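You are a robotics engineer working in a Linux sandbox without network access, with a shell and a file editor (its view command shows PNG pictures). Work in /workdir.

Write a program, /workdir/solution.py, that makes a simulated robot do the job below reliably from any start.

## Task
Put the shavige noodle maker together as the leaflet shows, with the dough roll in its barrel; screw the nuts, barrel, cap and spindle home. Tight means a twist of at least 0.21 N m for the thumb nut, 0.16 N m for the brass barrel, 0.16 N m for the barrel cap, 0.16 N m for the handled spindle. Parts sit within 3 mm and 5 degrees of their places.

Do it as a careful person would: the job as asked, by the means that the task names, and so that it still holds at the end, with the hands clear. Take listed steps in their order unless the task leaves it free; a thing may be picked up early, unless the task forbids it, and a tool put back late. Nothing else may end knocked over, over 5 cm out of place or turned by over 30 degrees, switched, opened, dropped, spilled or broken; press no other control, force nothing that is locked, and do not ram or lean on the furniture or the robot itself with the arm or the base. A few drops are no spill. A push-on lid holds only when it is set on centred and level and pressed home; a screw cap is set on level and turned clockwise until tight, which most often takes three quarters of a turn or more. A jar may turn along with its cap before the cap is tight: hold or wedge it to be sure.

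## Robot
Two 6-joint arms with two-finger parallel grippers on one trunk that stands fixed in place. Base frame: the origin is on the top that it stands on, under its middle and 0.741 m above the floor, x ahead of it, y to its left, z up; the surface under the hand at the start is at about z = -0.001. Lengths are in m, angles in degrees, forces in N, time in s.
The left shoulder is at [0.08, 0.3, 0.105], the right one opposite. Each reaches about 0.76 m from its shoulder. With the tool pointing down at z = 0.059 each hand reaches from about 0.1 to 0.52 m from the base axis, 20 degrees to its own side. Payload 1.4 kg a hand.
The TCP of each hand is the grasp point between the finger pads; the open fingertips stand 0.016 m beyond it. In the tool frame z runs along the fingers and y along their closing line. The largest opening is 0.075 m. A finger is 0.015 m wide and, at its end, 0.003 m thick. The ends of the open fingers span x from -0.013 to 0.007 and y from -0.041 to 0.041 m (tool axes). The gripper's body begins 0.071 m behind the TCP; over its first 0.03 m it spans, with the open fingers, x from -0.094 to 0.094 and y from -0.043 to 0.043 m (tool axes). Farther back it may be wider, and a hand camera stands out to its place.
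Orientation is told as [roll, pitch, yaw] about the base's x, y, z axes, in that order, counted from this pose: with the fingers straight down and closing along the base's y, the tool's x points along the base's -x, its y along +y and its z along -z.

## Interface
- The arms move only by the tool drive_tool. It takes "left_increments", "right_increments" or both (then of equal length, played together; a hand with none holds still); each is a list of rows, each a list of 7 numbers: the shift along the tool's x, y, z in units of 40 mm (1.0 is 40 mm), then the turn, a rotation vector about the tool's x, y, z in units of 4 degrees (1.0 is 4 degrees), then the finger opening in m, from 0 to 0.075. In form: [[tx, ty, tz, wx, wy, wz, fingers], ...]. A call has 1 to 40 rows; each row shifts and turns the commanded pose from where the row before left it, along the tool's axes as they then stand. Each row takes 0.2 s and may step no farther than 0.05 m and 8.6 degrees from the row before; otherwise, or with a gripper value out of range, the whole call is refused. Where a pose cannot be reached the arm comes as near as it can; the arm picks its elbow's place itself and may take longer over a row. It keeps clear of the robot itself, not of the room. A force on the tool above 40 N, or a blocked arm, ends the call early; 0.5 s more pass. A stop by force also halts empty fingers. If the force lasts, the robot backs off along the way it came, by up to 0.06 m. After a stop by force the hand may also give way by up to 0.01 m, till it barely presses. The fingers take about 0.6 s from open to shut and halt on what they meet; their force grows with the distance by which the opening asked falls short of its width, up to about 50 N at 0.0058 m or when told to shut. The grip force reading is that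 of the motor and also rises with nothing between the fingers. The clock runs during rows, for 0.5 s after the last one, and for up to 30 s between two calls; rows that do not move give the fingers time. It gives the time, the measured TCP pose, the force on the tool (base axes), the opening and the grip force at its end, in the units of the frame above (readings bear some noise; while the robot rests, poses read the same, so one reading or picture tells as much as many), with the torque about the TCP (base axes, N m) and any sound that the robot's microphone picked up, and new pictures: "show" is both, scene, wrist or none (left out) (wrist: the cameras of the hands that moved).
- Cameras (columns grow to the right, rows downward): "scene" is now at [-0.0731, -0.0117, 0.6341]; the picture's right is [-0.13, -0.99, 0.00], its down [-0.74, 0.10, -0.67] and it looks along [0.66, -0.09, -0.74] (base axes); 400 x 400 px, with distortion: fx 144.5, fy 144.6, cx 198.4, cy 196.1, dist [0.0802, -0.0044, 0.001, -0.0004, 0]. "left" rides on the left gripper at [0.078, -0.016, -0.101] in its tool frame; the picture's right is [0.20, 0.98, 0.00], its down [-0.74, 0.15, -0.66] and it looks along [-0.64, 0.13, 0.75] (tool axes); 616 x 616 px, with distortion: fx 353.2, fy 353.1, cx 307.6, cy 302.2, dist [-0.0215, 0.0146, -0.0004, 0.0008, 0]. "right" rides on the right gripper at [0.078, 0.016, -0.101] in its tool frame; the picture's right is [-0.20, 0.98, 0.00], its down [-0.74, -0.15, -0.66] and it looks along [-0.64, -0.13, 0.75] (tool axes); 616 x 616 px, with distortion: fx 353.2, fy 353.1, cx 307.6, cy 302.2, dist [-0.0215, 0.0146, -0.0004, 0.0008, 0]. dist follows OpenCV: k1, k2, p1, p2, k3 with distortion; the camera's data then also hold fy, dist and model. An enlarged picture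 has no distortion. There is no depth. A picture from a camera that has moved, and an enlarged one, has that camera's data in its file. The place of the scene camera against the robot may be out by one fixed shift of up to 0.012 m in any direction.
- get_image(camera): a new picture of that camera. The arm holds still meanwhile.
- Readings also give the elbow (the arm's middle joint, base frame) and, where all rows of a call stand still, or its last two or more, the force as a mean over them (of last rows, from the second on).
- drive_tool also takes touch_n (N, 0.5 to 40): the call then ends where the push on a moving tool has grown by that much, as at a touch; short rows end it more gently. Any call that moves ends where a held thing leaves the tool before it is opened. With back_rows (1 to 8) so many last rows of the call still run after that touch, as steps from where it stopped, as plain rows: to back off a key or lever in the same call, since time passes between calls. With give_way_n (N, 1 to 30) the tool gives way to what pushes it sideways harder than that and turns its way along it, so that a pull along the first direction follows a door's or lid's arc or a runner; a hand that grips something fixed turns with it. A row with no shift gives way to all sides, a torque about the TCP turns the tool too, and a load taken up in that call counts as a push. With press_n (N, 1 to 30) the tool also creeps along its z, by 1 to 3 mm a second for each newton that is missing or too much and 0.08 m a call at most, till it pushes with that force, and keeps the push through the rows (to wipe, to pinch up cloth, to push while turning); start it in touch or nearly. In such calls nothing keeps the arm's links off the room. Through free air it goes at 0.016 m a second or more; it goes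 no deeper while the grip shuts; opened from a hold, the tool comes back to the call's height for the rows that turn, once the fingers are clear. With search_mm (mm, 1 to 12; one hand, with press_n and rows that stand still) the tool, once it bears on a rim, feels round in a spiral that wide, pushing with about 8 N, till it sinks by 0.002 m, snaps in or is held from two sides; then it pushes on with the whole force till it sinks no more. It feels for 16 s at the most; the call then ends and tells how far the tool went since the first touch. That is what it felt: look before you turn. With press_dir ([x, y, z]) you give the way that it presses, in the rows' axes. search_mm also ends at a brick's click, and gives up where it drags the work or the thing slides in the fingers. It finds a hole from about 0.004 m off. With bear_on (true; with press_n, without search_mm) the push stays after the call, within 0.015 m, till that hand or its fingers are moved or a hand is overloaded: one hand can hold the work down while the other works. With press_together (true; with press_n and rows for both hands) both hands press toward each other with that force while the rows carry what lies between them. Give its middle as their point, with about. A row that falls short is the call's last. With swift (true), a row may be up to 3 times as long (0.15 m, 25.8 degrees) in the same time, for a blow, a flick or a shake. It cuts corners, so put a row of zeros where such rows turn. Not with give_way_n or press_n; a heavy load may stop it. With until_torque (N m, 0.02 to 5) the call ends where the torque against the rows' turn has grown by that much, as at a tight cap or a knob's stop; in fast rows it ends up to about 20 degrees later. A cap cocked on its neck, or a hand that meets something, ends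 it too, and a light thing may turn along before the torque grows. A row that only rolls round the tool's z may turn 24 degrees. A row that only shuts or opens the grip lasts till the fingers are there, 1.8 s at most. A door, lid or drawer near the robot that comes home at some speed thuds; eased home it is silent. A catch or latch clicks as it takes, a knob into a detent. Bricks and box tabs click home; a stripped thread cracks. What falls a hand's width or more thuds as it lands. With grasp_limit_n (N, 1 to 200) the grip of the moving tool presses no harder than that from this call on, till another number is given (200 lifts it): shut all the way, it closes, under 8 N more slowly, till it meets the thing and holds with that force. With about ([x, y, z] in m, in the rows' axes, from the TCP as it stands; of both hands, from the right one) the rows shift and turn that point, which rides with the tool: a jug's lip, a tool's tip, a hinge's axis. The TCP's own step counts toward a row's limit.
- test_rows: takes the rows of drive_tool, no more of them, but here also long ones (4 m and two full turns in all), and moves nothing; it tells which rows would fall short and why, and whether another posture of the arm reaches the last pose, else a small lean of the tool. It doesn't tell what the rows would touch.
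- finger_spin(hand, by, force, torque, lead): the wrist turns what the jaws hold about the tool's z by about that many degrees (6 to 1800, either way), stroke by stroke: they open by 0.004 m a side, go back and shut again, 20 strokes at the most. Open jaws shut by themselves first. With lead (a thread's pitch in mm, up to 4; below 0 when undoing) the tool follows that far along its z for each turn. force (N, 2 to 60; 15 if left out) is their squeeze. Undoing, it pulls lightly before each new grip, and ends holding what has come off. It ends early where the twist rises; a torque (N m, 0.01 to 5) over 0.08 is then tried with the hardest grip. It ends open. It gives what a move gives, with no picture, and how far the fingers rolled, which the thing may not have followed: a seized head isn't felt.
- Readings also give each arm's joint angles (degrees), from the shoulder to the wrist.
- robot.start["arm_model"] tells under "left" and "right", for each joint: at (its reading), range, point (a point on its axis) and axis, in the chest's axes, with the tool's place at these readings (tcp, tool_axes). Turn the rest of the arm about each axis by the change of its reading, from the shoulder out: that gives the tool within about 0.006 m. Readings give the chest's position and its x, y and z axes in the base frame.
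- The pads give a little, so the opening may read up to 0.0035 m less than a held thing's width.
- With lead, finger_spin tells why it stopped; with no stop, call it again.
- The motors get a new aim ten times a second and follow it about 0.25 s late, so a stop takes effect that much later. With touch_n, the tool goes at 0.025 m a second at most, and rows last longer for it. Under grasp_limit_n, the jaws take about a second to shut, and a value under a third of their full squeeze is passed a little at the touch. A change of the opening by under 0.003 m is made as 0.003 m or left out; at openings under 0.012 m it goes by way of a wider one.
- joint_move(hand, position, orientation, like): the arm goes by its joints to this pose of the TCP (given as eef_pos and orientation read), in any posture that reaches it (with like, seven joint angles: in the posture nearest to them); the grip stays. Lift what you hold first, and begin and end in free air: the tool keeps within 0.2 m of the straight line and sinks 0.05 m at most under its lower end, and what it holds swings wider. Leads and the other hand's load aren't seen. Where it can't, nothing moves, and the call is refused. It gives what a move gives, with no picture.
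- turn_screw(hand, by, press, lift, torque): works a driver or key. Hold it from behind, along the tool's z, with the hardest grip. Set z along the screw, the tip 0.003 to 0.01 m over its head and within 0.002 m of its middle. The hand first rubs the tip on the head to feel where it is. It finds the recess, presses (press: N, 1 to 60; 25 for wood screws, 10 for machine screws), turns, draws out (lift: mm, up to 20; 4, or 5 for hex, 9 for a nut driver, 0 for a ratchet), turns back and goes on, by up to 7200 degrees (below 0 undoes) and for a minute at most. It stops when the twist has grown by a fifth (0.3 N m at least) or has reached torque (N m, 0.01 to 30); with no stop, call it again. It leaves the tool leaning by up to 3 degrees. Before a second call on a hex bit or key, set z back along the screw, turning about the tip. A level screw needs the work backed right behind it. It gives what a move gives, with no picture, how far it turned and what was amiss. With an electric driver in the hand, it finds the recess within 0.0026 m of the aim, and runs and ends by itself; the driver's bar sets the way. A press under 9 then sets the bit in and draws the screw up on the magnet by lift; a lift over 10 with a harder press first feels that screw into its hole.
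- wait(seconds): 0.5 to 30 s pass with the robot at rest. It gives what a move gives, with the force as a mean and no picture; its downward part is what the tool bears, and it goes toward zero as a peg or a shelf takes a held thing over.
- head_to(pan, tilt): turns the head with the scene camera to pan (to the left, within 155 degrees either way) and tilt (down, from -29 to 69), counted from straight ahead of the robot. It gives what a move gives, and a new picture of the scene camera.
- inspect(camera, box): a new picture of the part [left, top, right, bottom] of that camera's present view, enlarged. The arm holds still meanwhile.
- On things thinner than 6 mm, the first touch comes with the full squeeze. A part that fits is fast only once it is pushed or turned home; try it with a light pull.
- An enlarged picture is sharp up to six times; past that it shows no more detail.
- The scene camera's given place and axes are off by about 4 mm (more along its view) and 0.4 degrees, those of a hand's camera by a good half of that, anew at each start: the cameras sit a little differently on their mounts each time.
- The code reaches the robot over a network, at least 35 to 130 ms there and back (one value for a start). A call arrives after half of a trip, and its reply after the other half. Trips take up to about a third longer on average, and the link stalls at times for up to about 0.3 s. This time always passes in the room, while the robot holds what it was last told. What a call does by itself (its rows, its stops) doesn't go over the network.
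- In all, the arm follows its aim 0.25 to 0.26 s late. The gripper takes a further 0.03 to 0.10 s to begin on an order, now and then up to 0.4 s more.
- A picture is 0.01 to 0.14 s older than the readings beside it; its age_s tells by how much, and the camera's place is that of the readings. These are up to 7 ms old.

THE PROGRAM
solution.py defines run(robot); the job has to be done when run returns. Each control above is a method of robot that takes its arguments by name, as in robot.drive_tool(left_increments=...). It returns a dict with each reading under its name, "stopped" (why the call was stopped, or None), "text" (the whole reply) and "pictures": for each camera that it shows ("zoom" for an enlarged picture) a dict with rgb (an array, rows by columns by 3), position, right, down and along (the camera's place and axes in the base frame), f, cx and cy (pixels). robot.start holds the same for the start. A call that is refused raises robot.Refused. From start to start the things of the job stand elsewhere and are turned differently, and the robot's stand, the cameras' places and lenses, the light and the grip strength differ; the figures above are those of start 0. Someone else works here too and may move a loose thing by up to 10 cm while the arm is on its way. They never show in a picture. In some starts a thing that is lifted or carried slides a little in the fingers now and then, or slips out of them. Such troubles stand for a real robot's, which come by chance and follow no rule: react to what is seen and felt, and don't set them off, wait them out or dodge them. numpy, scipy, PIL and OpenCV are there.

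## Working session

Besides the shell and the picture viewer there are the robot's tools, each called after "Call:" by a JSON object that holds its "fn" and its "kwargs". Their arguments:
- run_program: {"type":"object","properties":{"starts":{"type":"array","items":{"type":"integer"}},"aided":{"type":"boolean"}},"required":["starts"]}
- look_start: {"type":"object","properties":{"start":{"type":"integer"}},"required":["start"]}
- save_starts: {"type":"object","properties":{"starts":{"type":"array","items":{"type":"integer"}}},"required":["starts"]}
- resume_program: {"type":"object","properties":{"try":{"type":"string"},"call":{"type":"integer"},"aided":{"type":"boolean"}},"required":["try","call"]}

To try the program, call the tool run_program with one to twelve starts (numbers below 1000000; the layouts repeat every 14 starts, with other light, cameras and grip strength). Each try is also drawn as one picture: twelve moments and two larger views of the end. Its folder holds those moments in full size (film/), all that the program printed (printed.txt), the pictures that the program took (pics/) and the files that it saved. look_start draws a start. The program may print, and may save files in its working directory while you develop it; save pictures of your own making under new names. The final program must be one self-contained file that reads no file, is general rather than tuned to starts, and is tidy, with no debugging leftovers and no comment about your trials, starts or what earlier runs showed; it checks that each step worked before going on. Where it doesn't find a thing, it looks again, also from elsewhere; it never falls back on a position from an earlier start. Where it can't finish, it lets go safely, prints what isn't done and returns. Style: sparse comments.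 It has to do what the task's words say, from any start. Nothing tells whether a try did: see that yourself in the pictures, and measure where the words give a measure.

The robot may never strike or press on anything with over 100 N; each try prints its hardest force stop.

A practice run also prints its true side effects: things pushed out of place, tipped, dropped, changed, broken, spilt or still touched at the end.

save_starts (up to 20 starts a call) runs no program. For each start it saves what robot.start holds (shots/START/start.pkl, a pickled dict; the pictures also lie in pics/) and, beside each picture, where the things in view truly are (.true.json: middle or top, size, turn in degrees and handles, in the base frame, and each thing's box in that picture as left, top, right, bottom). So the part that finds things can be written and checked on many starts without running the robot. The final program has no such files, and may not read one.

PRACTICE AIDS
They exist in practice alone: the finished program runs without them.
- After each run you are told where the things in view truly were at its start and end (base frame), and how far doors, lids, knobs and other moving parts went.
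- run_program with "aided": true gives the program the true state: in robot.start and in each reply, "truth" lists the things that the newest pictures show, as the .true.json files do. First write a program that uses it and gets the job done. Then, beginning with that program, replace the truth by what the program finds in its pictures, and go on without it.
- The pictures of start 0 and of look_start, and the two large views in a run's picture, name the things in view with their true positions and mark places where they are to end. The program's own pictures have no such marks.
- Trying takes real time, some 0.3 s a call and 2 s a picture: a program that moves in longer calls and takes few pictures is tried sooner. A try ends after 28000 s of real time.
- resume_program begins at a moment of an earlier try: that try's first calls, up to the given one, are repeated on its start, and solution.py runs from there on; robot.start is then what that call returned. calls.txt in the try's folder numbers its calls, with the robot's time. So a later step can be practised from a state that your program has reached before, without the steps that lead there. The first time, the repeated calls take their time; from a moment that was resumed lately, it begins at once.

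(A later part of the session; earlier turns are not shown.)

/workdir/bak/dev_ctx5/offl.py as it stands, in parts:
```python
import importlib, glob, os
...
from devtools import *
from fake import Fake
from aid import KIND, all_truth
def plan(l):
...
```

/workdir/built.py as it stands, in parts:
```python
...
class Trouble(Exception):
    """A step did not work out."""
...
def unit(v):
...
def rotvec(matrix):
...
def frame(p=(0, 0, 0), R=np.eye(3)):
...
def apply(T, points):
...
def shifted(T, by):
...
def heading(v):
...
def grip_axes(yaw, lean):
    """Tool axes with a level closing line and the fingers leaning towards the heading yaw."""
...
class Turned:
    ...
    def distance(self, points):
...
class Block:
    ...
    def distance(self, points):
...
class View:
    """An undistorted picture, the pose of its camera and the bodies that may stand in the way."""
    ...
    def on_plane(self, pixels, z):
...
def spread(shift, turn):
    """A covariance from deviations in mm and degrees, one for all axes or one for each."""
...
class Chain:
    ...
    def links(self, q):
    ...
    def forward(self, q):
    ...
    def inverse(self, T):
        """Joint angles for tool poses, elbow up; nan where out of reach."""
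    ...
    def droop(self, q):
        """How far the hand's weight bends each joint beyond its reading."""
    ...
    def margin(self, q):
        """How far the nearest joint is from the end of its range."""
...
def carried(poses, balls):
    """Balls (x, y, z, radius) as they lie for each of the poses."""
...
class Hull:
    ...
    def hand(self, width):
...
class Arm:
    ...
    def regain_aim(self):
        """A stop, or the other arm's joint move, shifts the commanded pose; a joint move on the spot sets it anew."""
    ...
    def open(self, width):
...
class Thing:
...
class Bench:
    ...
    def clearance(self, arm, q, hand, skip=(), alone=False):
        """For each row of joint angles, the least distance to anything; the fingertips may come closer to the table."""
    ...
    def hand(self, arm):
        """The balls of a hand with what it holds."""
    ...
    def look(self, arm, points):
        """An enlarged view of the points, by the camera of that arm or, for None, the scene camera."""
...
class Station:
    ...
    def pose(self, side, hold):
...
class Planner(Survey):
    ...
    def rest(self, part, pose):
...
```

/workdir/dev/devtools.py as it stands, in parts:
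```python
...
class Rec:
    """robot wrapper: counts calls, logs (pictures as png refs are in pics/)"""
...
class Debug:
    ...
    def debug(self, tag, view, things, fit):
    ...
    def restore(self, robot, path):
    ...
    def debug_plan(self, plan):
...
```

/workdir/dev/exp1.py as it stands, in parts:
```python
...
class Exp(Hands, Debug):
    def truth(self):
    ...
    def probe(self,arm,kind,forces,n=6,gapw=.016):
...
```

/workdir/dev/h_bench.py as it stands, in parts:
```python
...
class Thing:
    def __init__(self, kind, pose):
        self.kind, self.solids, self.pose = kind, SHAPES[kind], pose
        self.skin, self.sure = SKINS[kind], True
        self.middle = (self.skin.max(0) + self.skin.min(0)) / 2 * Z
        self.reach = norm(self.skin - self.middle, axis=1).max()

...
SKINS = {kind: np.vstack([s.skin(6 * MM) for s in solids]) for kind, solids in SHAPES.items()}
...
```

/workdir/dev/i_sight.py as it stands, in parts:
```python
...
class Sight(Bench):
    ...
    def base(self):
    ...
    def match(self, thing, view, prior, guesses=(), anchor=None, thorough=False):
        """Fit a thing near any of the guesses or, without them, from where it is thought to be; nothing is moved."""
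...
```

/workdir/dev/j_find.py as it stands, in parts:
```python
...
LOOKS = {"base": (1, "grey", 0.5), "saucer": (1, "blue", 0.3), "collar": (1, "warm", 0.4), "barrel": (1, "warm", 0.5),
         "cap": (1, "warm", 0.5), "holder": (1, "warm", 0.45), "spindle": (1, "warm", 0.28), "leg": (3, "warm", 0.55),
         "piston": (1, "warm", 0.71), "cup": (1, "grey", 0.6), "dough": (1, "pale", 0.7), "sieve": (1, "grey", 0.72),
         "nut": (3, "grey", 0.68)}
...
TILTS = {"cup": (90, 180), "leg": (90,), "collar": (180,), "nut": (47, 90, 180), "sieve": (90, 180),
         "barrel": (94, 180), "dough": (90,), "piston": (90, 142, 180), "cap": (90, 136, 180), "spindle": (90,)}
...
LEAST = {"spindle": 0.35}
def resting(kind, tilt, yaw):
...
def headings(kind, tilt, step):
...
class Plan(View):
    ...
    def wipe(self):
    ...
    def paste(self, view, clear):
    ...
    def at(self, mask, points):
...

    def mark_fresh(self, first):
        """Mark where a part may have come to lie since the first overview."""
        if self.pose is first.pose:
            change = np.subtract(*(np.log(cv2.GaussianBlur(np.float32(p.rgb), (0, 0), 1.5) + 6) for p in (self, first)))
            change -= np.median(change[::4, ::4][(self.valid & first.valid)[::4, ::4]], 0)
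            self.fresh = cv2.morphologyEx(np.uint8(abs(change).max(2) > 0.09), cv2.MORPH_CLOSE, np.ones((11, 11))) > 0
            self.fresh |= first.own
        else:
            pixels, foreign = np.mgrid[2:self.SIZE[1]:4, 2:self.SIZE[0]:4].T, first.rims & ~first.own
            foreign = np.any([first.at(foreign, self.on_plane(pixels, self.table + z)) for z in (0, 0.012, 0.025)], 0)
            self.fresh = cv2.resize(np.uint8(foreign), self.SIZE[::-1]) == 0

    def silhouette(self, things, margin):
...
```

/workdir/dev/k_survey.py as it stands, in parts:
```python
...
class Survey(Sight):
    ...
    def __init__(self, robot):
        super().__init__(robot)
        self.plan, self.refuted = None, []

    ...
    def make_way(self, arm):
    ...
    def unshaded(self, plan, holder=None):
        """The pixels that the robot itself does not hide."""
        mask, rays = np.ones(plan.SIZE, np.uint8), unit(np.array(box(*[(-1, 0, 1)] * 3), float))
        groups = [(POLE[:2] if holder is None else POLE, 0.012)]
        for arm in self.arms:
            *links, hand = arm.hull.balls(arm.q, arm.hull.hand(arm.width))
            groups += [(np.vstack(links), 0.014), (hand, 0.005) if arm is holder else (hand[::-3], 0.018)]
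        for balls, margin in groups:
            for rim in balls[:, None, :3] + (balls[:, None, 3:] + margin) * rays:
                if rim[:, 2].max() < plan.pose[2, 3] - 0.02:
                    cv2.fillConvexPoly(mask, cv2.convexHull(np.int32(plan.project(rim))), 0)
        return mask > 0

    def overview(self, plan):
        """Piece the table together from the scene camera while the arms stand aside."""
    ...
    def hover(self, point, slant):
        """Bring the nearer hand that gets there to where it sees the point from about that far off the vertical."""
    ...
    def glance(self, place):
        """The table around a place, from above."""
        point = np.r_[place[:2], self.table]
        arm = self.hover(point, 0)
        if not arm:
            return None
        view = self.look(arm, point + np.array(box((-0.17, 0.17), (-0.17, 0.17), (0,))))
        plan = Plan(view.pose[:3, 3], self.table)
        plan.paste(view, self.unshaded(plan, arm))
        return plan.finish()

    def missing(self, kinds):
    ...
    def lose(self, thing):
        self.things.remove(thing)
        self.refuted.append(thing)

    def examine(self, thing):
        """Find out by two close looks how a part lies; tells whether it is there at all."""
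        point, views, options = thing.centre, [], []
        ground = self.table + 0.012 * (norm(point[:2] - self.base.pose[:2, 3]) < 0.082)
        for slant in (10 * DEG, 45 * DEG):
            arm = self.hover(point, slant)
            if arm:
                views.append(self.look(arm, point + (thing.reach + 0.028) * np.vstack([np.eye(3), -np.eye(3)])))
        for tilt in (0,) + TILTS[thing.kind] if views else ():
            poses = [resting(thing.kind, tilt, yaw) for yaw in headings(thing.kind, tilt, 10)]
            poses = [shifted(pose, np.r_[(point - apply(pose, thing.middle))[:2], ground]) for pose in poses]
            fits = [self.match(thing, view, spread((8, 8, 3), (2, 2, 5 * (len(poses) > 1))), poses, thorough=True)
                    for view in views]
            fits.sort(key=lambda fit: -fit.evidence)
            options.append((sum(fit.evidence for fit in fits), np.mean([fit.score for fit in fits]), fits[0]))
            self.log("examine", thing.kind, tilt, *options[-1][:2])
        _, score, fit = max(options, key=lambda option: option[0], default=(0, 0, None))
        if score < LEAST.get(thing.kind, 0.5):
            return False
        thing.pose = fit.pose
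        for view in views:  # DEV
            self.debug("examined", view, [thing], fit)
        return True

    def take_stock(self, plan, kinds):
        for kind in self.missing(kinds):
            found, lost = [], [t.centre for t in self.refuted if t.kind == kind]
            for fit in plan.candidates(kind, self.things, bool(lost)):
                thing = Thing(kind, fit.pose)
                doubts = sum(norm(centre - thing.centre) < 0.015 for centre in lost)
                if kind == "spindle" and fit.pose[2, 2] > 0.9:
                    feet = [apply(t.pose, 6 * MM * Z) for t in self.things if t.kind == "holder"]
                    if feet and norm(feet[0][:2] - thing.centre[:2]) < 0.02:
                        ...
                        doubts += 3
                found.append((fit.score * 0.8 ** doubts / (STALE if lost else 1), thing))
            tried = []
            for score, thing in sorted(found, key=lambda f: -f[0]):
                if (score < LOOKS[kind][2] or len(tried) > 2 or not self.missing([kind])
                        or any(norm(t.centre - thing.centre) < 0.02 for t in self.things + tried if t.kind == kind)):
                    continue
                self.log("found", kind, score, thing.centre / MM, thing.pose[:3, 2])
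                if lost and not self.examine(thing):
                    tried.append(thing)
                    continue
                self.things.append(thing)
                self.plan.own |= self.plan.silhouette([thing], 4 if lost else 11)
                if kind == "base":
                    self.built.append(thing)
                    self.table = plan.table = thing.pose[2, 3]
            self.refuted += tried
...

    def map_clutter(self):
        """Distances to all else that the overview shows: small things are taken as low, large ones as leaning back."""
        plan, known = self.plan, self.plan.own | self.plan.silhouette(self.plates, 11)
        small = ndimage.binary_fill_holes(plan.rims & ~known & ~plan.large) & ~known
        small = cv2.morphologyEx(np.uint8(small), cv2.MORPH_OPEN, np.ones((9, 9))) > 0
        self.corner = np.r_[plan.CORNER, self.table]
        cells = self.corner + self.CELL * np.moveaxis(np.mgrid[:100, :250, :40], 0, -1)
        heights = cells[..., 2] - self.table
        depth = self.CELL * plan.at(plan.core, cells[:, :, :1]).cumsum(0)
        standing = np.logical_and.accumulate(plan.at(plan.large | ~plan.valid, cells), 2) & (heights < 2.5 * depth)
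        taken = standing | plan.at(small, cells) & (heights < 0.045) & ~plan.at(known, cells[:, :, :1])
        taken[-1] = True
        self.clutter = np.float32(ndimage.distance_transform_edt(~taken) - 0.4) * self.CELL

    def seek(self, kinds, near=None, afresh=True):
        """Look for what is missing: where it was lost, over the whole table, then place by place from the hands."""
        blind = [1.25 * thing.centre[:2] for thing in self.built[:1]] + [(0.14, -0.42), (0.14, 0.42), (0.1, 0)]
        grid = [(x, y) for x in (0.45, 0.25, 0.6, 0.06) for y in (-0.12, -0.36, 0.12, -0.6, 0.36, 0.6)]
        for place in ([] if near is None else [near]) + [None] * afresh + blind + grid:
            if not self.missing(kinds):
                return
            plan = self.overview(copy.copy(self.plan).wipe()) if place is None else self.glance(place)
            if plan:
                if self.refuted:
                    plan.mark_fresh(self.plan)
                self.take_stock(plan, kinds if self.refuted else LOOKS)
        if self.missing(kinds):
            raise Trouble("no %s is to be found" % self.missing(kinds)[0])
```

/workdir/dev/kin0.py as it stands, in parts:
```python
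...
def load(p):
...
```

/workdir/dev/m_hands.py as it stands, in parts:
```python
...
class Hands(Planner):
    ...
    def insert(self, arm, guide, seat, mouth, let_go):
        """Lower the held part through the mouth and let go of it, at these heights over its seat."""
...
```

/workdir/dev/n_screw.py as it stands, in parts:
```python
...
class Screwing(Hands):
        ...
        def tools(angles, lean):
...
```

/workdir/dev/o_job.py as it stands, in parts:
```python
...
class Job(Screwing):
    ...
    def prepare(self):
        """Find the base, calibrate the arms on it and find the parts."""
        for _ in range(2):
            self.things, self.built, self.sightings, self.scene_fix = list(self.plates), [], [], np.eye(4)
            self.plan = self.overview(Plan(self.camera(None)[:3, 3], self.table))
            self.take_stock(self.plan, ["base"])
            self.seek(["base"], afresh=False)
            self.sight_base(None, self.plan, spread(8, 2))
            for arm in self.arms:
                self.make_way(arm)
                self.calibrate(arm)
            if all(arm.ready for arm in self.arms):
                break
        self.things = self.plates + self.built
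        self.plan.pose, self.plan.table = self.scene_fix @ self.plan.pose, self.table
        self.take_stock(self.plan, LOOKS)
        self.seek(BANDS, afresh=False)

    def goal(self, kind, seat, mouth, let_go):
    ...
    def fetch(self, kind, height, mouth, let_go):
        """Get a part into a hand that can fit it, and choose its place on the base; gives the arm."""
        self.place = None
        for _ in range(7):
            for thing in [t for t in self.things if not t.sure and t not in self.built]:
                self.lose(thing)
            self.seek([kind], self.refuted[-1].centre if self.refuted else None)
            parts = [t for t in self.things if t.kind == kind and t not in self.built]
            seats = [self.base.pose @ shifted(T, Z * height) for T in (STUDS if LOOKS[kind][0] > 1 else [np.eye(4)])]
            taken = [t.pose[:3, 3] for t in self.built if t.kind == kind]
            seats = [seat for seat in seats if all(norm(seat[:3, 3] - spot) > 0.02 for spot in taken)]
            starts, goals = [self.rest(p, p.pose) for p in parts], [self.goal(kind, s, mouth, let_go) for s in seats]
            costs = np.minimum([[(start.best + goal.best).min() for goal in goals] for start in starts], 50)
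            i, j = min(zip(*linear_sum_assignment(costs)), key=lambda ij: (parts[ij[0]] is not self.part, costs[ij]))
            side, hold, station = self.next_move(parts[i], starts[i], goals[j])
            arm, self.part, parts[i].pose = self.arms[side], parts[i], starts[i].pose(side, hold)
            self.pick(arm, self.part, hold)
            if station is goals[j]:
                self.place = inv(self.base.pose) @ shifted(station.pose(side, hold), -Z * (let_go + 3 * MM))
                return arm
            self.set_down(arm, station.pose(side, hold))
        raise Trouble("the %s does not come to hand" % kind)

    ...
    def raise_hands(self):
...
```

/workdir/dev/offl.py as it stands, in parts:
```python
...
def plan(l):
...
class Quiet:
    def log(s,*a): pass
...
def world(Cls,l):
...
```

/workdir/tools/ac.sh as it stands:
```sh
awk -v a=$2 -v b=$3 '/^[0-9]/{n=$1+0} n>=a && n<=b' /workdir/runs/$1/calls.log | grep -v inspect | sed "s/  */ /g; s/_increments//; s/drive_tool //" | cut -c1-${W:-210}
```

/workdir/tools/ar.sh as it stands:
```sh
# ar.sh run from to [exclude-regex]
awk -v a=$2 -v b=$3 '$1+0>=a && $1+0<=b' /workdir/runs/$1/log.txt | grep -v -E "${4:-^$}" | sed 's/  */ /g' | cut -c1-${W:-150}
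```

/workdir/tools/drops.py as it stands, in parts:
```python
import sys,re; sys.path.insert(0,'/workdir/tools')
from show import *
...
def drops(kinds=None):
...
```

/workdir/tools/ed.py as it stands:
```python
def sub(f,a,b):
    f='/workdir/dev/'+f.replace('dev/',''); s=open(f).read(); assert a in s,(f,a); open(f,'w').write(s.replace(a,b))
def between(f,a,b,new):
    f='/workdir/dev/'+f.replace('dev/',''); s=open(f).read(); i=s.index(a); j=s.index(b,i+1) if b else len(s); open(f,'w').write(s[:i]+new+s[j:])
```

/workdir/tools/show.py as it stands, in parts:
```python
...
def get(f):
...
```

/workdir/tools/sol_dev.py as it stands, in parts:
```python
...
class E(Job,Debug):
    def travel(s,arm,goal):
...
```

View /workdir/v/a.png

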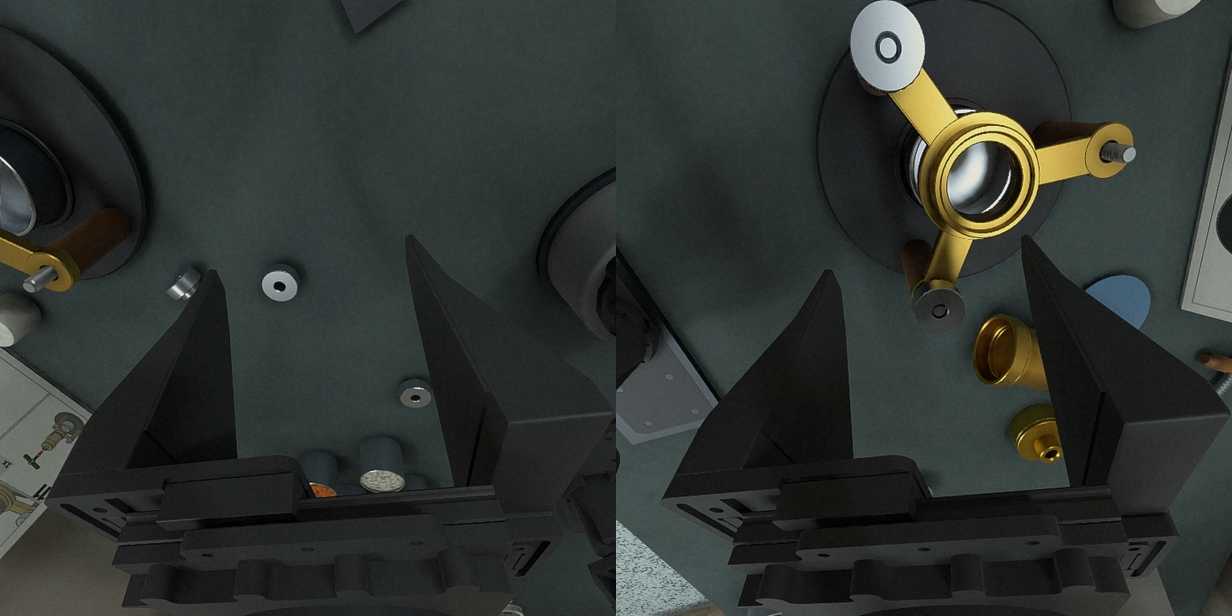

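```bash
cd /workdir && cat tools/drops.py; cat > /tmp/e7.py <<'EOF'
import sys; sys.path.insert(0,'/workdir/tools')
from ed import *
sub('j_find.py','''            pixels, foreign = np.mgrid[2:self.SIZE[1]:4, 2:self.SIZE[0]:4].T, first.rims & ~first.own
            foreign = np.any([first.at(foreign, self.on_plane(pixels, self.table + z)) for z in (0, 0.012, 0.025)], 0)
            self.fresh = cv2.resize(np.uint8(foreign), self.SIZE[::-1]) == 0
''','''            for height in (0, 0.012, 0.025):
                self.fresh &= self.where(lambda points: first.at(first.own | ~first.rims, points), height)
''')
sub('j_find.py','''    def mark_fresh(''','''    def where(self, test, height=0):
        """The pixels whose rays, at that height over the table, pass a test."""
        points = self.on_plane(np.mgrid[2:self.SIZE[1]:4, 2:self.SIZE[0]:4].T, self.table + height)
        return cv2.resize(255 * np.uint8(test(points.reshape(-1, 3))).reshape(len(points), -1), self.SIZE[::-1]) == 255

    def mark_fresh(''')
sub('k_survey.py','''            groups += [(np.vstack(links), 0.014), (hand, 0.005) if arm is holder else (hand[::-3], 0.018)]
''','''            groups += [(link, 0.014) for link in (links[:3] if arm is holder else links)]
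            groups += [] if arm is holder else [(hand[::-3], 0.018)]
''')
sub('k_survey.py','plan.paste(view, self.unshaded(plan, arm))','plan.paste(view, self.unshaded(plan, arm) & plan.where(view.sees))')
between('k_survey.py','    def examine(','    def take_stock(','''    def identify(self, thing, views):
        """Try a part in each way that it can lie; tells whether the views agree well on one."""
        point, options = thing.centre, []
        ground = self.table + 0.012 * (norm(point[:2] - self.base.pose[:2, 3]) < 0.082)
        for tilt in (0,) + TILTS[thing.kind]:
            poses = [resting(thing.kind, tilt, yaw) for yaw in headings(thing.kind, tilt, 10)]
            poses = [shifted(pose, np.r_[(point - apply(pose, thing.middle))[:2], ground]) for pose in poses]
            for view in views:
                fit = self.match(thing, view, spread((8, 8, 3), (2, 2, 5 * (len(poses) > 1))), poses, thorough=True)
                fits = [fit if other is view else self.match(thing, other, spread(2, 2), [fit.pose]) for other in views]
                options.append((sum(f.evidence for f in fits), max(f.score for f in fits), fit.pose))
                self.log("identify", thing.kind, tilt, *options[-1][:2], *[f.score for f in fits])
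        thing.evidence, score, thing.pose = max(options, key=lambda option: option[0], default=(0, 0, thing.pose))
        return thing.evidence > 10 and score > LEAST.get(thing.kind, 0.5) + 0.15

    def examine(self, thing):
        """Take two close looks at what seems to be a part; tells whether it is one."""
        ball, views = thing.centre + (thing.reach + 0.028) * np.vstack([np.eye(3), -np.eye(3)]), []
        for slant in (10 * DEG, 45 * DEG):
            arm = self.hover(thing.centre, slant)
            if arm:
                views.append(self.look(arm, ball))
                self.debug("examined", views[-1], [thing], Fit(thing.solids, thing.pose, spread(1, 1), views[-1:]))
        return self.identify(thing, views)

''')
EOF
python /tmp/e7.py; cat > tools/ident2.py <<'EOF'
from drops import *
class S(Quiet,Survey): pass
rng=np.random.default_rng(0)
def trial(name,kind,fs,p,truth=None):
    s=S.__new__(S); views=[]; st=pickle.load(open(fs[0].split('/dbg')[0]+'/state_0.pkl','rb')); s.table=st['table']; s.built=st['built']
    th=Thing(kind,frame()); th.pose=frame(p-th.middle)
    for f in fs:
        d,v,_=get(f); v.screens=v.screens[:3]
        if truth:
            k=616/(2*(th.reach+.028)*v.f/norm(p-v.pose[:3,3])); v=View(cv2.resize(v.rgb,None,fx=k,fy=k,interpolation=cv2.INTER_AREA),v.f*k,(v.centre+.5)*k-.5,v.pose,v.screens)
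        views.append(v)
    s.things=[Thing(k,T) for k,T in d['others']]; L=[]; s.log=lambda *a:L.append(a[2:])
    ok=s.identify(th,views); b=max(L,key=lambda a:a[1])
    print(name,kind,truth and truth[1],ok,'%d ev%.1f'%b[:2],np.round(b[3:],2),'d%.0f'%(norm(th.centre-truth[0])/MM) if truth else '',flush=True)
if sys.argv[1]=='false':
    fs=sorted(glob.glob('/workdir/runs/042_start25/dbg/*examined*'))
    print(len(fs))
else:
    D=list(drops(sys.argv[1:]))
    for a,b in zip(D[::2],D[1::2]):
        if a[1]==b[1]: trial(a[0],a[1],[a[4],b[4]],a[2]+rng.normal(0,.004,3)*(1,1,0),(a[2],a[3]))
EOF
cd tools; export OMP_NUM_THREADS=1 OPENBLAS_NUM_THREADS=1; (timeout 560 python ident2.py 11 12 13 > /tmp/a.txt 2>&1 &); timeout 560 python ident2.py 14 16 19 > /tmp/b.txt 2>&1; sleep 5; cat /tmp/a.txt /tmp/b.txt
```

```text
import sys,re; sys.path.insert(0,'/workdir/tools')
from show import *
from offl import *
def drops(kinds=None):
    for run in sorted(glob.glob('/workdir/runs/040_*')):
        for l in open(run+'/log.txt'):
            m=re.search(r'DROP (\w+) .*to \[(.*)\] tilt (\d+)',l)
            if m: kind,c,tl=m.group(1),np.array(m.group(2).split(),float)*MM,int(m.group(3))
            if 'tumbled' in l and (not kinds or kind in kinds):
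                w=l.split(); f='%s/dbg/%04d_%s_%s.pkl'%(run,int(w[0]),w[2],kind)
                yield '%s:%s:%s'%(run[-2:],w[0],w[2][-2:]),kind,c,tl,f
```

```bash
cd /workdir/tools; export OMP_NUM_THREADS=1 OPENBLAS_NUM_THREADS=1; (timeout 560 python ident2.py nut sieve leg > /tmp/a.txt 2>&1 &); timeout 560 python ident2.py cup collar barrel dough piston cap spindle > /tmp/b.txt 2>&1; sleep 15; cat /tmp/a.txt /tmp/b.txt
```

```text
11:123:10 nut 180 True 180 ev14.6 [0.84 0.74] d3
11:142:10 leg 90 True 90 ev16.1 [0.81 0.89] d4
11:158:10 sieve 0 True 0 ev20.3 [0.94 0.93] d3
11:253:10 nut 0 True 0 ev17.1 [0.9 0.9] d3
11:310:10 leg 90 True 90 ev16.8 [0.83 0.88] d4
12:100:10 leg 90 True 90 ev15.3 [0.81 0.87] d9
12:140:10 leg 90 True 90 ev16.0 [0.85 0.84] d9
12:210:10 sieve 0 True 0 ev16.3 [0.88 0.74] d7
12:251:10 leg 90 True 90 ev14.7 [0.8 0.8] d10
12:314:10 nut 0 True 0 ev17.1 [0.92 0.92] d9
12:372:10 nut 0 True 0 ev15.9 [0.88 0.9 ] d9
13:229:10 leg 90 True 90 ev15.7 [0.78 0.88] d5
13:246:10 leg 90 True 90 ev14.8 [0.73 0.84] d5
13:266:10 leg 90 True 90 ev16.1 [0.8  0.85] d3
13:323:10 sieve 0 True 0 ev20.3 [0.91 0.96] d4
13:363:10 nut 90 True 90 ev12.5 [0.69 0.76] d5
13:380:10 nut 156 True 180 ev16.9 [0.87 0.87] d5
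14:112:10 leg 90 True 90 ev16.7 [0.86 0.88] d4
14:130:10 nut 90 False 90 ev6.0 [0.5  0.51] d5
14:150:10 sieve 0 True 0 ev20.7 [0.93 0.93] d3
14:264:10 leg 90 True 90 ev12.8 [0.7  0.74] d4
14:283:10 leg 90 True 90 ev11.9 [0.69 0.7 ] d3
16:98:10 leg 90 True 90 ev10.4 [0.63 0.67] d4
16:119:10 nut 0 True 0 ev11.1 [0.83 0.54] d3
16:138:10 leg 90 False 90 ev9.9 [0.63 0.68] d4
16:223:10 leg 90 True 90 ev15.7 [0.82 0.89] d2
16:256:10 sieve 0 True 0 ev20.1 [0.93 0.93] d4
16:357:10 nut 90 True 90 ev13.8 [0.79 0.73] d2
19:123:10 sieve 0 True 0 ev19.5 [0.95 0.88] d2
19:142:10 leg 90 True 90 ev17.2 [0.85 0.88] d2
19:163:10 leg 90 True 90 ev17.2 [0.85 0.89] d2
19:265:10 nut 90 False 90 ev6.2 [0.5 0.5] d1
19:334:10 nut 0 True 0 ev15.7 [0.84 0.85] d4
19:377:10 nut 0 True 0 ev17.7 [0.9  0.93] d2
11:104:10 cap 135 True 136 ev16.0 [0.65 0.72] d3
11:210:10 barrel 0 True 0 ev24.2 [0.9  0.87] d5
11:228:10 dough 90 True 90 ev15.9 [0.71 0.88] d3
11:331:10 piston 0 True 0 ev23.2 [0.93 0.9 ] d2
11:353:10 spindle 90 True 90 ev10.7 [0.63 0.65] d5
11:386:10 cup 0 True 0 ev22.4 [0.93 0.84] d3
11:404:10 collar 0 True 0 ev22.0 [0.68 0.79] d19
12:124:10 barrel 95 True 94 ev15.9 [0.69 0.73] d9
12:160:10 dough 90 True 90 ev12.2 [0.77 0.72] d10
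12:231:10 piston 90 True 90 ev16.9 [0.76 0.83] d8
12:266:10 collar 0 True 0 ev20.3 [0.69 0.71] d26
12:335:10 spindle 0 True 0 ev11.4 [0.78 0.76] d9
12:354:10 cap 138 True 136 ev17.3 [0.7  0.75] d8
13:103:10 cup 0 True 0 ev24.0 [0.91 0.91] d6
13:123:10 barrel 94 True 94 ev20.0 [0.73 0.83] d3
13:156:10 piston 0 True 0 ev23.3 [0.9 0.9] d2
13:214:10 collar 0 True 0 ev21.6 [0.69 0.74] d16
13:345:10 spindle 90 True 90 ev11.1 [0.58 0.73] d4
13:431:10 dough 0 True 0 ev17.1 [0.92 0.99] d5
14:178:10 piston 0 True 0 ev18.4 [0.78 0.75] d4
14:233:10 spindle 90 False 90 ev9.2 [0.62 0.57] d3
14:345:10 collar 0 True 0 ev18.1 [0.68 0.62] d15
14:362:10 cup 0 True 0 ev22.3 [0.88 0.84] d4
16:160:10 collar 0 True 0 ev21.8 [0.69 0.76] d15
16:208:10 piston 0 True 0 ev23.3 [0.91 0.89] d2
16:240:10 cup 0 True 0 ev24.2 [0.9  0.92] d4
16:313:10 spindle 90 False 90 ev9.5 [0.64 0.61] d4
16:330:10 dough 0 True 0 ev17.2 [0.92 0.98] d4
16:375:10 cap 136 True 136 ev16.3 [0.69 0.74] d3
19:102:10 cup 0 True 0 ev20.4 [0.85 0.78] d4
19:227:10 dough 90 True 90 ev15.0 [0.74 0.87] d5
19:244:10 collar 0 True 0 ev21.2 [0.73 0.71] d17
19:316:10 piston 90 True 90 ev17.8 [0.81 0.74] d1
19:357:10 barrel 87 True 94 ev18.8 [0.82 0.64] d2
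```

```bash
cd /workdir && cat > /tmp/e8.py <<'EOF'
import sys; sys.path.insert(0,'/workdir/tools')
from ed import *
sub('k_survey.py','''"""Try a part in each way that it can lie; tells whether the views agree well on one."""''','''"""Try a part in each way that it can lie, and keep the pose that the views agree on best."""''')
sub('k_survey.py','''(sum(f.evidence for f in fits), max(f.score for f in fits), fit.pose))
                self.log("identify", thing.kind, tilt, *options[-1][:2], *[f.score for f in fits])
        thing.evidence, score, thing.pose = max(options, key=lambda option: option[0], default=(0, 0, thing.pose))
        return thing.evidence > 10 and score > LEAST.get(thing.kind, 0.5) + 0.15
''','''(sum(f.evidence for f in fits), fit.pose))
        thing.evidence, thing.pose = max(options, key=lambda option: option[0], default=(0, thing.pose))
        self.log("identify", thing.kind, thing.evidence, thing.centre / MM, np.arccos(thing.pose[2, 2]) / DEG, np.array([o[0] for o in options]).round())
''')
sub('k_survey.py','''"""Take two close looks at what seems to be a part; tells whether it is one."""''','''"""Take two close looks at what seems to be a part."""''')
sub('k_survey.py','        return self.identify(thing, views)','        self.identify(thing, views)')
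between('k_survey.py','                if lost and not self.examine','    def map_clutter','''                if lost:
                    self.examine(thing)
                if lost and thing.evidence < 9:
                    tried.append(thing)
                else:
                    self.admit(thing, 4 if lost else 11)
            self.refuted += tried
        self.debug_plan(plan)

    def admit(self, thing, margin):
        self.things.append(thing)
        self.plan.own |= self.plan.silhouette([thing], margin)
        thing.evidence = 0
        if thing.kind == "base":
            self.built.append(thing)
            self.table = self.plan.table = thing.pose[2, 3]

''')
between('k_survey.py','    def seek(self',None,'''    def seek(self, kinds, afresh=True):
        """Look for what is missing over the whole table, then from the hands: where it was lost, and place by place."""
        near = [self.last_seen[kind] for kind in self.missing(kinds) if kind in self.last_seen]
        blind = [scale * thing.centre for thing in self.built[:1] for scale in (1.35, 1)]
        blind += [(0.14, -0.42), (0.14, 0.42), (0.1, 0)]
        grid = [(x, y) for x in (0.45, 0.25, 0.6, 0.06) for y in (-0.12, -0.36, 0.12, -0.6, 0.36, 0.6)]
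        for count, place in enumerate([None] * afresh + near + blind + grid):
            if not self.missing(kinds):
                return
            plan = self.overview(copy.copy(self.plan).wipe()) if place is None else self.glance(place)
            if plan:
                if near:
                    plan.mark_fresh(self.plan)
                self.take_stock(plan, kinds if near else LOOKS)
                for thing in sorted(self.refuted, key=lambda t: -t.evidence):
                    if thing.evidence > max(9 - count, 4.5) and thing.kind in self.missing(kinds):
                        self.admit(thing, 4)
                self.map_clutter()
        if self.missing(kinds):
            raise Trouble("no %s is to be found" % self.missing(kinds)[0])
''')
sub('k_survey.py','self.plan, self.refuted = None, []','self.plan, self.refuted, self.last_seen = None, [], {}')
sub('k_survey.py','''        self.refuted.append(thing)
''','''        self.refuted.append(thing)
        self.last_seen[thing.kind] = thing.centre
''')
sub('o_job.py','self.seek([kind], self.refuted[-1].centre if self.refuted else None)','self.seek([kind])')
sub('o_job.py','''            self.take_stock(self.plan, ["base"])
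''','''            self.take_stock(self.plan, ["base"])
            self.map_clutter()
''')
sub('o_job.py','''        self.take_stock(self.plan, LOOKS)
''','''        self.take_stock(self.plan, LOOKS)
        self.map_clutter()
''')
sub('h_bench.py','self.skin, self.sure = SKINS[kind], True','self.skin, self.sure, self.evidence = SKINS[kind], True, 0')
EOF
python /tmp/e8.py; grep "off seat piston\|off seat dough" runs/03[68]*/log.txt runs/042*/log.txt | sed 's/runs.//; s/.log.txt//; s/  */ /g'; sh tools/ar.sh 042_start20 352 400 "arrived|held|target|align"; sh tools/ac.sh 042_start20 360 400 | grep -A1 "meet" | cut -c1-250
```

```text
036_start10:512 863s off seat dough [-3.38 0.73 -1.15] 10.05
036_start10:534 887s off seat piston [-1.23 0.04 1.19] 0.97
036_start4:502 842s off seat dough [-3.46 0.24 -1.17] 9.61
036_start4:538 874s off seat piston [-1.54 -0.07 0.91] 0.07
038_start1:536 886s off seat dough [ 0.94 0.75 -2.88] 5.46
038_start1:561 910s off seat piston [-0.35 -0.33 0.97] 1.98
038_start3:523 994s off seat dough [ 1.44 1.32 -3.23] 6.36
038_start3:541 1015s off seat piston [-1.18 -0.15 0.86] 2.25
038_start7:565 985s off seat dough [-2.81 -1.13 -1.55] 9.82
038_start7:583 1008s off seat piston [-0.8 0.24 0.87] 2.12
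042_start20:586 1117s off seat dough [ 0.63 1.84 -1.6 ] 3.76
042_start20:605 1139s off seat piston [-0.55 -0.24 1.11] 0.61
042_start22:585 1054s off seat dough [ 3.54 -0.43 -3.36] 6.49
042_start22:605 1077s off seat piston [-1.54 0.79 0.72] 2.53
042_start23:570 1067s off seat dough [-0.45 -0.27 -1.95] 0.16
042_start23:597 1098s off seat piston [-0.41 0.82 1.15] 0.25
042_start26:659 1154s off seat dough [-2.63 -1.13 -2.08] 9.5
042_start26:696 1194s off seat piston [-0.68 -0.28 1.02] 1.85
042_start27:654 1130s off seat dough [ 2.28 0.59 -3.48] 4.91
042_start27:698 1191s off seat piston [-1.1 0.05 0.91] 4.52
042_start27:700 1196s off seat piston [0.03 1.21 1.85] 4.27
042_start27:720 1232s off seat piston [-1.09 -0.33 0.88] 2.13
353 664s strain nut 0.56 -17.85
353 664s stroke -35.08 25.9 [ 1.54 -0.58 11.44] [-6.3 5.5 0.1] [ 0.2 -0.19 0.56]
356 666s gauge nut score 0.85 seen 0.99 [-0.41 -0.45 0.66 0.06 0.6 -0. ]
356 666s height 0.62
356 666s SAVE 7
356 666s STEP 7 nut
356 666s move nut goal 1 lean 30.0 27.0 cost 4.15 0.21 1.93 0.0
362 690s check nut score 0.87 seen 1.00 [-1.32 -2.37 -0.35 -0.35 0.46 0. ]
363 691s TROUBLE the right arm comes too near the robot
364 693s move nut goal 1 lean 22.5 27.0 cost 7.83 0.23 0.89 0.0
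367 696s check nut score 0.89 seen 1.00 [-0.06 0.77 0.18 0.03 -0.15 -0. ]
368 698s TROUBLE the right arm comes too near the robot
368 698s move nut goal 1 lean 22.5 27.0 cost 13.49 0.23 0.89 0.0
371 711s check nut score 0.89 seen 1.00 [-0.05 0.2 1.06 0.1 0.06 0. ]
372 713s TROUBLE the right arm comes too near the robot
373 714s move nut goal 0 lean -37.5 27.0 cost 8.31 0.21 8.11 0.0
379 746s check nut score 0.89 seen 0.97 [ 0.62 3.05 0.92 0.31 -0.22 -0. ]
381 750s TROUBLE the left arm comes too near the robot
382 754s move nut goal 1 lean 30.0 27.0 cost 19.41 0.21 1.93 0.0
388 787s check nut score 0.87 seen 1.00 [-0.65 -3.99 -2.12 -0.5 0.31 -0. ]
389 789s TROUBLE the right arm comes too near the robot
390 790s move nut goal 0 lean -30.0 27.0 cost 12.99 3.21 3.83 0.0
396 823s check nut score 0.89 seen 0.97 [ 1.07 3.84 2.04 0.46 -0.37 0. ]
398 827s check nut score 0.88 seen 1.00 [-0.57 0.63 0.74 0.03 0.39 -0. ]
398 827s miss [-0.27 -2. 2.1 -0.76 0.8 -0.25]
399 828s miss [-0.13 -0.52 0.12 0.34 0.28 0.31]
400 830s shut 26.0
363 691.3 {'right': 5} None right hand out of reach, approached as far as the arm can: row 4 (row 4: the arm would meet the robot's body; short by 0.01 m and 0.0 degrees)
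 lag [-0.04 1.94 2.66 -4.01 -0.45 0.17] [ -0.41 0.01 -24.79 -0.56 0.55 0.01] q [ 83. 30. 86. 36. 77. -17.] F [-0.2 0. 1.8]
--
368 697.8 {'right': 5} None right hand out of reach, approached as far as the arm can: row 3 (row 3: the arm would meet the robot's body; short by 0.009 m and 0.0 degrees)
 lag [ 0.44 1.82 5.38 -6.76 0.51 0.49] [ -1.45 0.42 -36.93 -0.54 -0.25 -0.2 ] q [ 84. 37. 72. 51. 80. -18.] F [-0.3 -0.7 1.9]
--
372 712.6 {'right': 5} None right hand out of reach, approached as far as the arm can: row 3 (row 3: the arm would meet the robot's body; short by 0.007 m and 0.0 degrees)
 lag [ 0.24 1.75 4.6 -5.76 0.01 0.34] [ -1.34 -0.09 -33.1 -0.64 0.18 -0.09] q [ 84. 37. 72. 50. 80. -18.] F [-0.3 -2.4 1.8]
--
381 750.2 {'left': 5} None left hand out of reach, approached as far as the arm can: row 3 (row 3: the arm would meet the robot's body; short by 0.008 m and 0.0 degrees)
 lag [ 0.08 2.94 4.92 -7.33 -0.19 0.17] [ -2.75 10.15 -30.08 0.5 0.16 0.18] q [ 77. 20. 119. 80. 90. -4.] F [0.5 0.1 2.6]
--
389 788.6 {'right': 5} None right hand out of reach, approached as far as the arm can: row 4 (row 4: the arm would meet the robot's body; short by 0.007 m and 0.0 degrees)
 lag [-0. 1.71 2.42 -3.5 -0.19 0.2 ] [ -0.11 -0.72 -22.37 -0.64 0.34 -0.11] q [ 83. 31. 86. 35. 76. -18.] F [0.7 0. 1.7]
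```

```bash
cd /workdir && cat > /tmp/t.py <<'EOF'
import sys; sys.path.insert(0,'/workdir/dev')
from offl import *
s=world(Job,6); H=s.holds; r=s.robot
Debug.restore(s,r,'/workdir/runs/042_start20/state_7.pkl'); s.holds=H
for a in s.arms: print(a.side,gap(frame(a.chain.points[0]),a.chain.stand@frame(a.chain.points[0]))/U,a.offsets/DEG,a.chain.points[0])
part=[t for t in s.things if t.kind=='nut' and t not in s.built][0]
part.pose=pickle.load(open('/workdir/runs/042_start20/dbg/0362_check_nut.pkl','rb'))['fit']; print(part.pose[:3,3],s.table)
st=s.rest(part,part.pose); H=H['nut']
for side in (0,1):
    arm=s.arms[side]
    for h in np.argsort(st.best[side])[:7]:
        if st.best[side,h]>99: continue
        T=st.pose(side,h)@H.tools[h]; q=arm.chain.inverse(T); hand=arm.hull.hand(.041)
        P=SHAPES['plate'][0]; out=[]
        for TT,pl in ((T,s.plates[0].pose),(arm.chain.forward(q-arm.offsets),s.plates[0].pose),(inv(arm.chain.stand)@arm.chain.forward(q-arm.offsets-arm.chain.droop(q)),frame((.06,.3,0)))):
            b=carried(inv(pl)@TT,hand); out.append((P.distance(b[:,:3])-b[:,3]).min()/MM)
        print(side,'lean %.0f yaw %.0f cost %.0f+%.0f'%(np.arctan2(-H.tools[h][2,0],-H.tools[h][2,2])/DEG,heading(T[:3,1])/DEG-90,st.best[side,h],H.costs[h]),np.round(out,1))
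EOF
python /tmp/t.py; ls runs/039*; cat bak/probe* 2>/dev/null | head -5; ls runs/041_start6
```

```text
left [-6.28 -2.03 -0.27 -0.08 -0.93 -0.33] [ 0.    0.08  0.48 -1.27  1.7   1.07] [0.06 0.3  0.06]
right [-6.36 -0.17  2.87 -0.06 -1.62 -0.28] [ 0.    0.74  1.25 -2.29 -1.38 -5.77] [ 0.06 -0.3   0.06]
[ 0.09  0.18 -0.  ] -0.0042326594544796125
0 lean -30 yaw -80 cost 8+3 [13.6 10.9 11.2]
0 lean -38 yaw -80 cost 9+0 [11.  10.6 10.8]
0 lean -38 yaw -80 cost 9+3 [13.7 11.1 11.3]
0 lean -30 yaw -80 cost 14+0 [11.4 10.5 10.8]
1 lean 30 yaw -250 cost 2+3 [12.5 14.3 11.8]
1 lean 38 yaw -250 cost 3+3 [13.4 15.2 11.8]
1 lean 30 yaw -250 cost 3+0 [11.8 13.5 11. ]
1 lean 38 yaw -250 cost 3+0 [12.5 14.2 10.9]
1 lean 45 yaw -250 cost 3+3 [14.3 15.3 12. ]
1 lean 45 yaw -250 cost 4+0 [13.2 14.2 10.9]
1 lean 22 yaw -260 cost 8+3 [ 9.4 10.3 12. ]
calls.log
calls.txt
film
film.png
log.txt
pics
printed.txt
probe.pkl
solution.py
calls.log
calls.txt
film
film.png
log.txt
pics
printed.txt
probe.pkl
solution.py
```

```bash
cd /workdir && cat runs/039*/solution.py; python - <<'EOF'
import pickle,glob
o=pickle.load(open(glob.glob('/workdir/runs/039*/probe.pkl')[0],'rb')); print(len(o)); print(o[0]); print(o[-1])
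EOF
```

```text
import sys, traceback, re; sys.path.insert(0,'/workdir/dev')
from o_job import *
from devtools import *
class E(Job,Debug): pass
def run(robot):
    e=E(Rec(robot)); e.raise_hands(); out=[]
    rng=np.random.default_rng(0)
    def probe(arm,T):
        cur=arm.chain.forward(arm.aim); up=shifted(T,Z*0.1)
        q=arm.chain.inverse(np.array([up,T]))
        if arm.chain.margin(q).min()<2*DEG: return
        P=np.concatenate([arm.chain.forward(np.linspace(arm.aim,q[0],8)),[T]])
        st=inv(P[:-1])@P[1:]
        rows=np.c_[st[:,:3,3]/.04,rotvec(st[:,:3,:3])/(4*DEG),np.full(len(st),.041)]
        t=robot.test_rows(**{arm.side+'_increments':rows.tolist()})['text'].split('\n')[0]
        out.append((arm.side,T,t)); return 1
    L,R=e.arms
    for arm,p,lean in ((R,(0.2,0.1,0.15),30),(L,(0.24,0.15,0.14),5)):
        e.make_way(arm); arm.opening=.041
        e.travel(arm,arm.chain.inverse(frame(p,grip_axes(heading(p-arm.chain.points[0]),lean*DEG)))); arm.regain_aim()
        n=0; t=time.time()
        while n<500 and time.time()-t<250:
            p=np.array([rng.uniform(0.02,.22),rng.uniform(0.0,.22) if arm is R else rng.uniform(0.0,.3),0.01])
            yaw=heading(p-arm.chain.points[0])+(rng.uniform(-40,40) if n%2 else rng.uniform(-115,115))*DEG
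            n+=probe(arm,frame(p,grip_axes(yaw,rng.uniform(-30,45)*DEG))) or 0
    pickle.dump(out,open('probe.pkl','wb')); print(len(out))
1000
('right', array([[-0.76462372,  0.48911076, -0.419668  ,  0.14739234],
       [ 0.42877367,  0.87222168,  0.23533482,  0.05935308],
       [ 0.48114832,  0.        , -0.87663921,  0.01      ],
       [ 0.        ,  0.        ,  0.        ,  1.        ]]), 'every row is in reach')
('left', array([[ 0.0440109 ,  0.99900312, -0.0074703 ,  0.03789445],
       [ 0.98491574, -0.0446404 , -0.16717718,  0.11683007],
       [-0.167344  ,  0.        , -0.98589857,  0.01      ],
       [ 0.        ,  0.        ,  0.        ,  1.        ]]), 'every row is in reach')
```

```bash
cd /workdir && cat > solution.py <<'EOF'
import sys, traceback, re; sys.path.insert(0,'/workdir/dev')
from o_job import *
from devtools import *
class E(Job,Debug): pass
def run(robot):
    e=E(Rec(robot)); e.raise_hands(); out=[]
    rng=np.random.default_rng(int(os.getcwd().split('start')[-1])); P=SHAPES['plate'][0]
    def dist(arm,T,w):
        b=carried(shifted(T,(-.06,-.3,0)),arm.hull.hand(w)); return (P.distance(b[...,:3])-b[...,3]).min(-1)
    def probe(arm,T,d,w):
        Ts=shifted(T,np.outer(np.arange(120,-1,-1)*MM,d)); D=dist(arm,Ts,w)
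        if D[0]<.04 or D[-1]>0: return
        k=np.argmax(D<0); Ts=Ts[k-31:k+1]
        up=shifted(Ts[0],Z*0.07); q=arm.chain.inverse(np.array([up,Ts[0],Ts[-1]]))
        if arm.chain.margin(q).min()<2*DEG or e.clearance(arm,q[:2],arm.hull.hand(w)).min()<0: return
        A=np.concatenate([arm.chain.forward(np.linspace(arm.aim,q[0],8)),Ts])
        st=inv(A[:-1])@A[1:]
        rows=np.c_[st[:,:3,3]/.04,rotvec(st[:,:3,:3])/(4*DEG),np.full(len(st),w)]
        t=robot.test_rows(**{arm.side+'_increments':rows.tolist()})['text'].split('\n')[0]
        out.append((arm.side,Ts,w,arm.opening,t)); return 1
    L,R=e.arms
    for arm,p,lean in ((R,(0.2,0.1,0.15),30),(L,(0.24,0.15,0.14),5)):
        e.make_way(arm); arm.opening=.041
        e.travel(arm,arm.chain.inverse(frame(p,grip_axes(heading(p-arm.chain.points[0]),lean*DEG)))); arm.regain_aim()
        for real in (.033,.075):
            arm.open(real); arm.open(real); n=0; t=time.time()
            while n<120 and time.time()-t<100:
                p=np.array([rng.uniform(0.03,.096),rng.uniform(0.2,.23),rng.uniform(.01,.03)])
                yaw=heading(p-arm.chain.points[0])+rng.uniform(-100,100)*DEG
                d=unit(np.array([rng.uniform(-.3,1),-rng.uniform(0,1),rng.uniform(-.7,1)]).clip((0,-1,0)))
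                n+=probe(arm,frame(p,grip_axes(yaw,rng.uniform(-50,60)*DEG)),d,real if n%4 else .108-real) or 0
    pickle.dump(out,open('probe.pkl','wb')); print(len(out))
EOF
```

```text
(no output)
```

Call:
{"fn": "run_program", "kwargs": {"starts": [6,20], "aided": true}}

```text
start 6: the program ran to its end; ended at 95 s after 500 calls; force stops 0; side effects: none; picture: runs/043_start6/film.png
truly, at the start (base frame, m): steel catch cup middle [0.195, -0.223, 0.006], turned -37.0 degrees; teak leg middle [0.253, 0.198, 0.021], turned 39.0 degrees; teak leg middle [0.207, 0.166, 0.021], turned -175.0 degrees; teak leg middle [0.149, 0.069, 0.021], turned -129.0 degrees; three-armed collar middle [0.373, 0.209, 0.001], turned -74.0 degrees; noodle sieve middle [0.134, -0.064, -0.003], turned 77.0 degrees; steamed dough roll middle [0.376, -0.408, 0.009], turned 177.0 degrees; teak piston middle [0.198, -0.319, 0.004], turned -166.0 degrees; thumb nut middle [0.092, 0.182, -0.001], turned 137.0 degrees; thumb nut middle [0.451, 0.062, -0.001], turned -53.0 degrees; thumb nut middle [0.141, 0.12, -0.001], turned 67.0 degrees; brass barrel middle [0.309, -0.208, 0.019], turned 12.0 degrees; barrel cap middle [0.369, -0.335, 0.012], turned 101.0 degrees; handled spindle middle [0.458, -0.271, 0.0], turned -93.0 degrees; window cup lid middle [0.377, 0.356, 0.001], turned 91.0 degrees; spindle holder middle [0.471, -0.312, 0.009], turned 91.0 degrees
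truly, at the end (base frame, m): steel catch cup middle [0.195, -0.223, 0.006], turned -37.0 degrees; teak leg middle [0.253, 0.198, 0.021], turned 39.0 degrees; teak leg middle [0.207, 0.166, 0.021], turned -175.0 degrees; teak leg middle [0.149, 0.069, 0.021], turned -129.0 degrees; three-armed collar middle [0.373, 0.209, 0.001], turned -74.0 degrees; noodle sieve middle [0.134, -0.064, -0.003], turned 77.0 degrees; steamed dough roll middle [0.376, -0.408, 0.009], turned 177.0 degrees; teak piston middle [0.198, -0.319, 0.004], turned -166.0 degrees; thumb nut middle [0.092, 0.182, -0.001], turned 137.0 degrees; thumb nut middle [0.451, 0.062, -0.001], turned -53.0 degrees; thumb nut middle [0.141, 0.12, -0.001], turned 67.0 degrees; brass barrel middle [0.309, -0.208, 0.019], turned 12.0 degrees; barrel cap middle [0.369, -0.335, 0.012], turned 101.0 degrees; handled spindle middle [0.458, -0.271, 0.0], turned -93.0 degrees; urad dal cup middle [0.217, 0.353, 0.011], turned 91.0 degrees; press base middle [0.31, -0.04, 0.039], turned -89.0 degrees
480

start 20: the program ran to its end; ended at 97 s after 500 calls; force stops 0; side effects: none; picture: runs/043_start20/film.png
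truly, at the start (base frame, m): steel catch cup middle [0.195, -0.223, 0.013], turned -37.0 degrees; teak leg middle [0.253, 0.198, 0.028], turned 39.0 degrees; teak leg middle [0.207, 0.166, 0.028], turned -175.0 degrees; teak leg middle [0.149, 0.069, 0.028], turned -129.0 degrees; three-armed collar middle [0.373, 0.209, 0.008], turned -74.0 degrees; noodle sieve middle [0.134, -0.064, 0.004], turned 77.0 degrees; steamed dough roll middle [0.376, -0.408, 0.016], turned 177.0 degrees; teak piston middle [0.198, -0.319, 0.011], turned -166.0 degrees; thumb nut middle [0.092, 0.182, 0.006], turned 137.0 degrees; thumb nut middle [0.451, 0.062, 0.006], turned -53.0 degrees; thumb nut middle [0.141, 0.12, 0.006], turned 67.0 degrees; brass barrel middle [0.309, -0.208, 0.026], turned 12.0 degrees; barrel cap middle [0.369, -0.335, 0.019], turned 101.0 degrees; handled spindle middle [0.458, -0.271, 0.007], turned -93.0 degrees; window cup lid middle [0.377, 0.356, 0.008], turned 91.0 degrees; spindle holder middle [0.471, -0.312, 0.016], turned 91.0 degrees
truly, at the end (base frame, m): steel catch cup middle [0.195, -0.223, 0.013], turned -37.0 degrees; teak leg middle [0.253, 0.198, 0.028], turned 39.0 degrees; teak leg middle [0.207, 0.166, 0.028], turned -175.0 degrees; teak leg middle [0.149, 0.069, 0.028], turned -129.0 degrees; three-armed collar middle [0.373, 0.209, 0.008], turned -74.0 degrees; noodle sieve middle [0.134, -0.064, 0.004], turned 77.0 degrees; steamed dough roll middle [0.376, -0.408, 0.016], turned 177.0 degrees; teak piston middle [0.198, -0.319, 0.011], turned -166.0 degrees; thumb nut middle [0.092, 0.182, 0.006], turned 137.0 degrees; thumb nut middle [0.141, 0.12, 0.006], turned 67.0 degrees; brass barrel middle [0.309, -0.208, 0.026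], turned 12.0 degrees; barrel cap middle [0.369, -0.335, 0.019], turned 101.0 degrees; handled spindle middle [0.458, -0.271, 0.007], turned -93.0 degrees; urad dal cup middle [0.217, 0.353, 0.018], turned 91.0 degrees; press base middle [0.31, -0.04, 0.046], turned -89.0 degrees; masoor dal cup middle [0.297, 0.354, 0.018], turned 91.0 degrees
480
```

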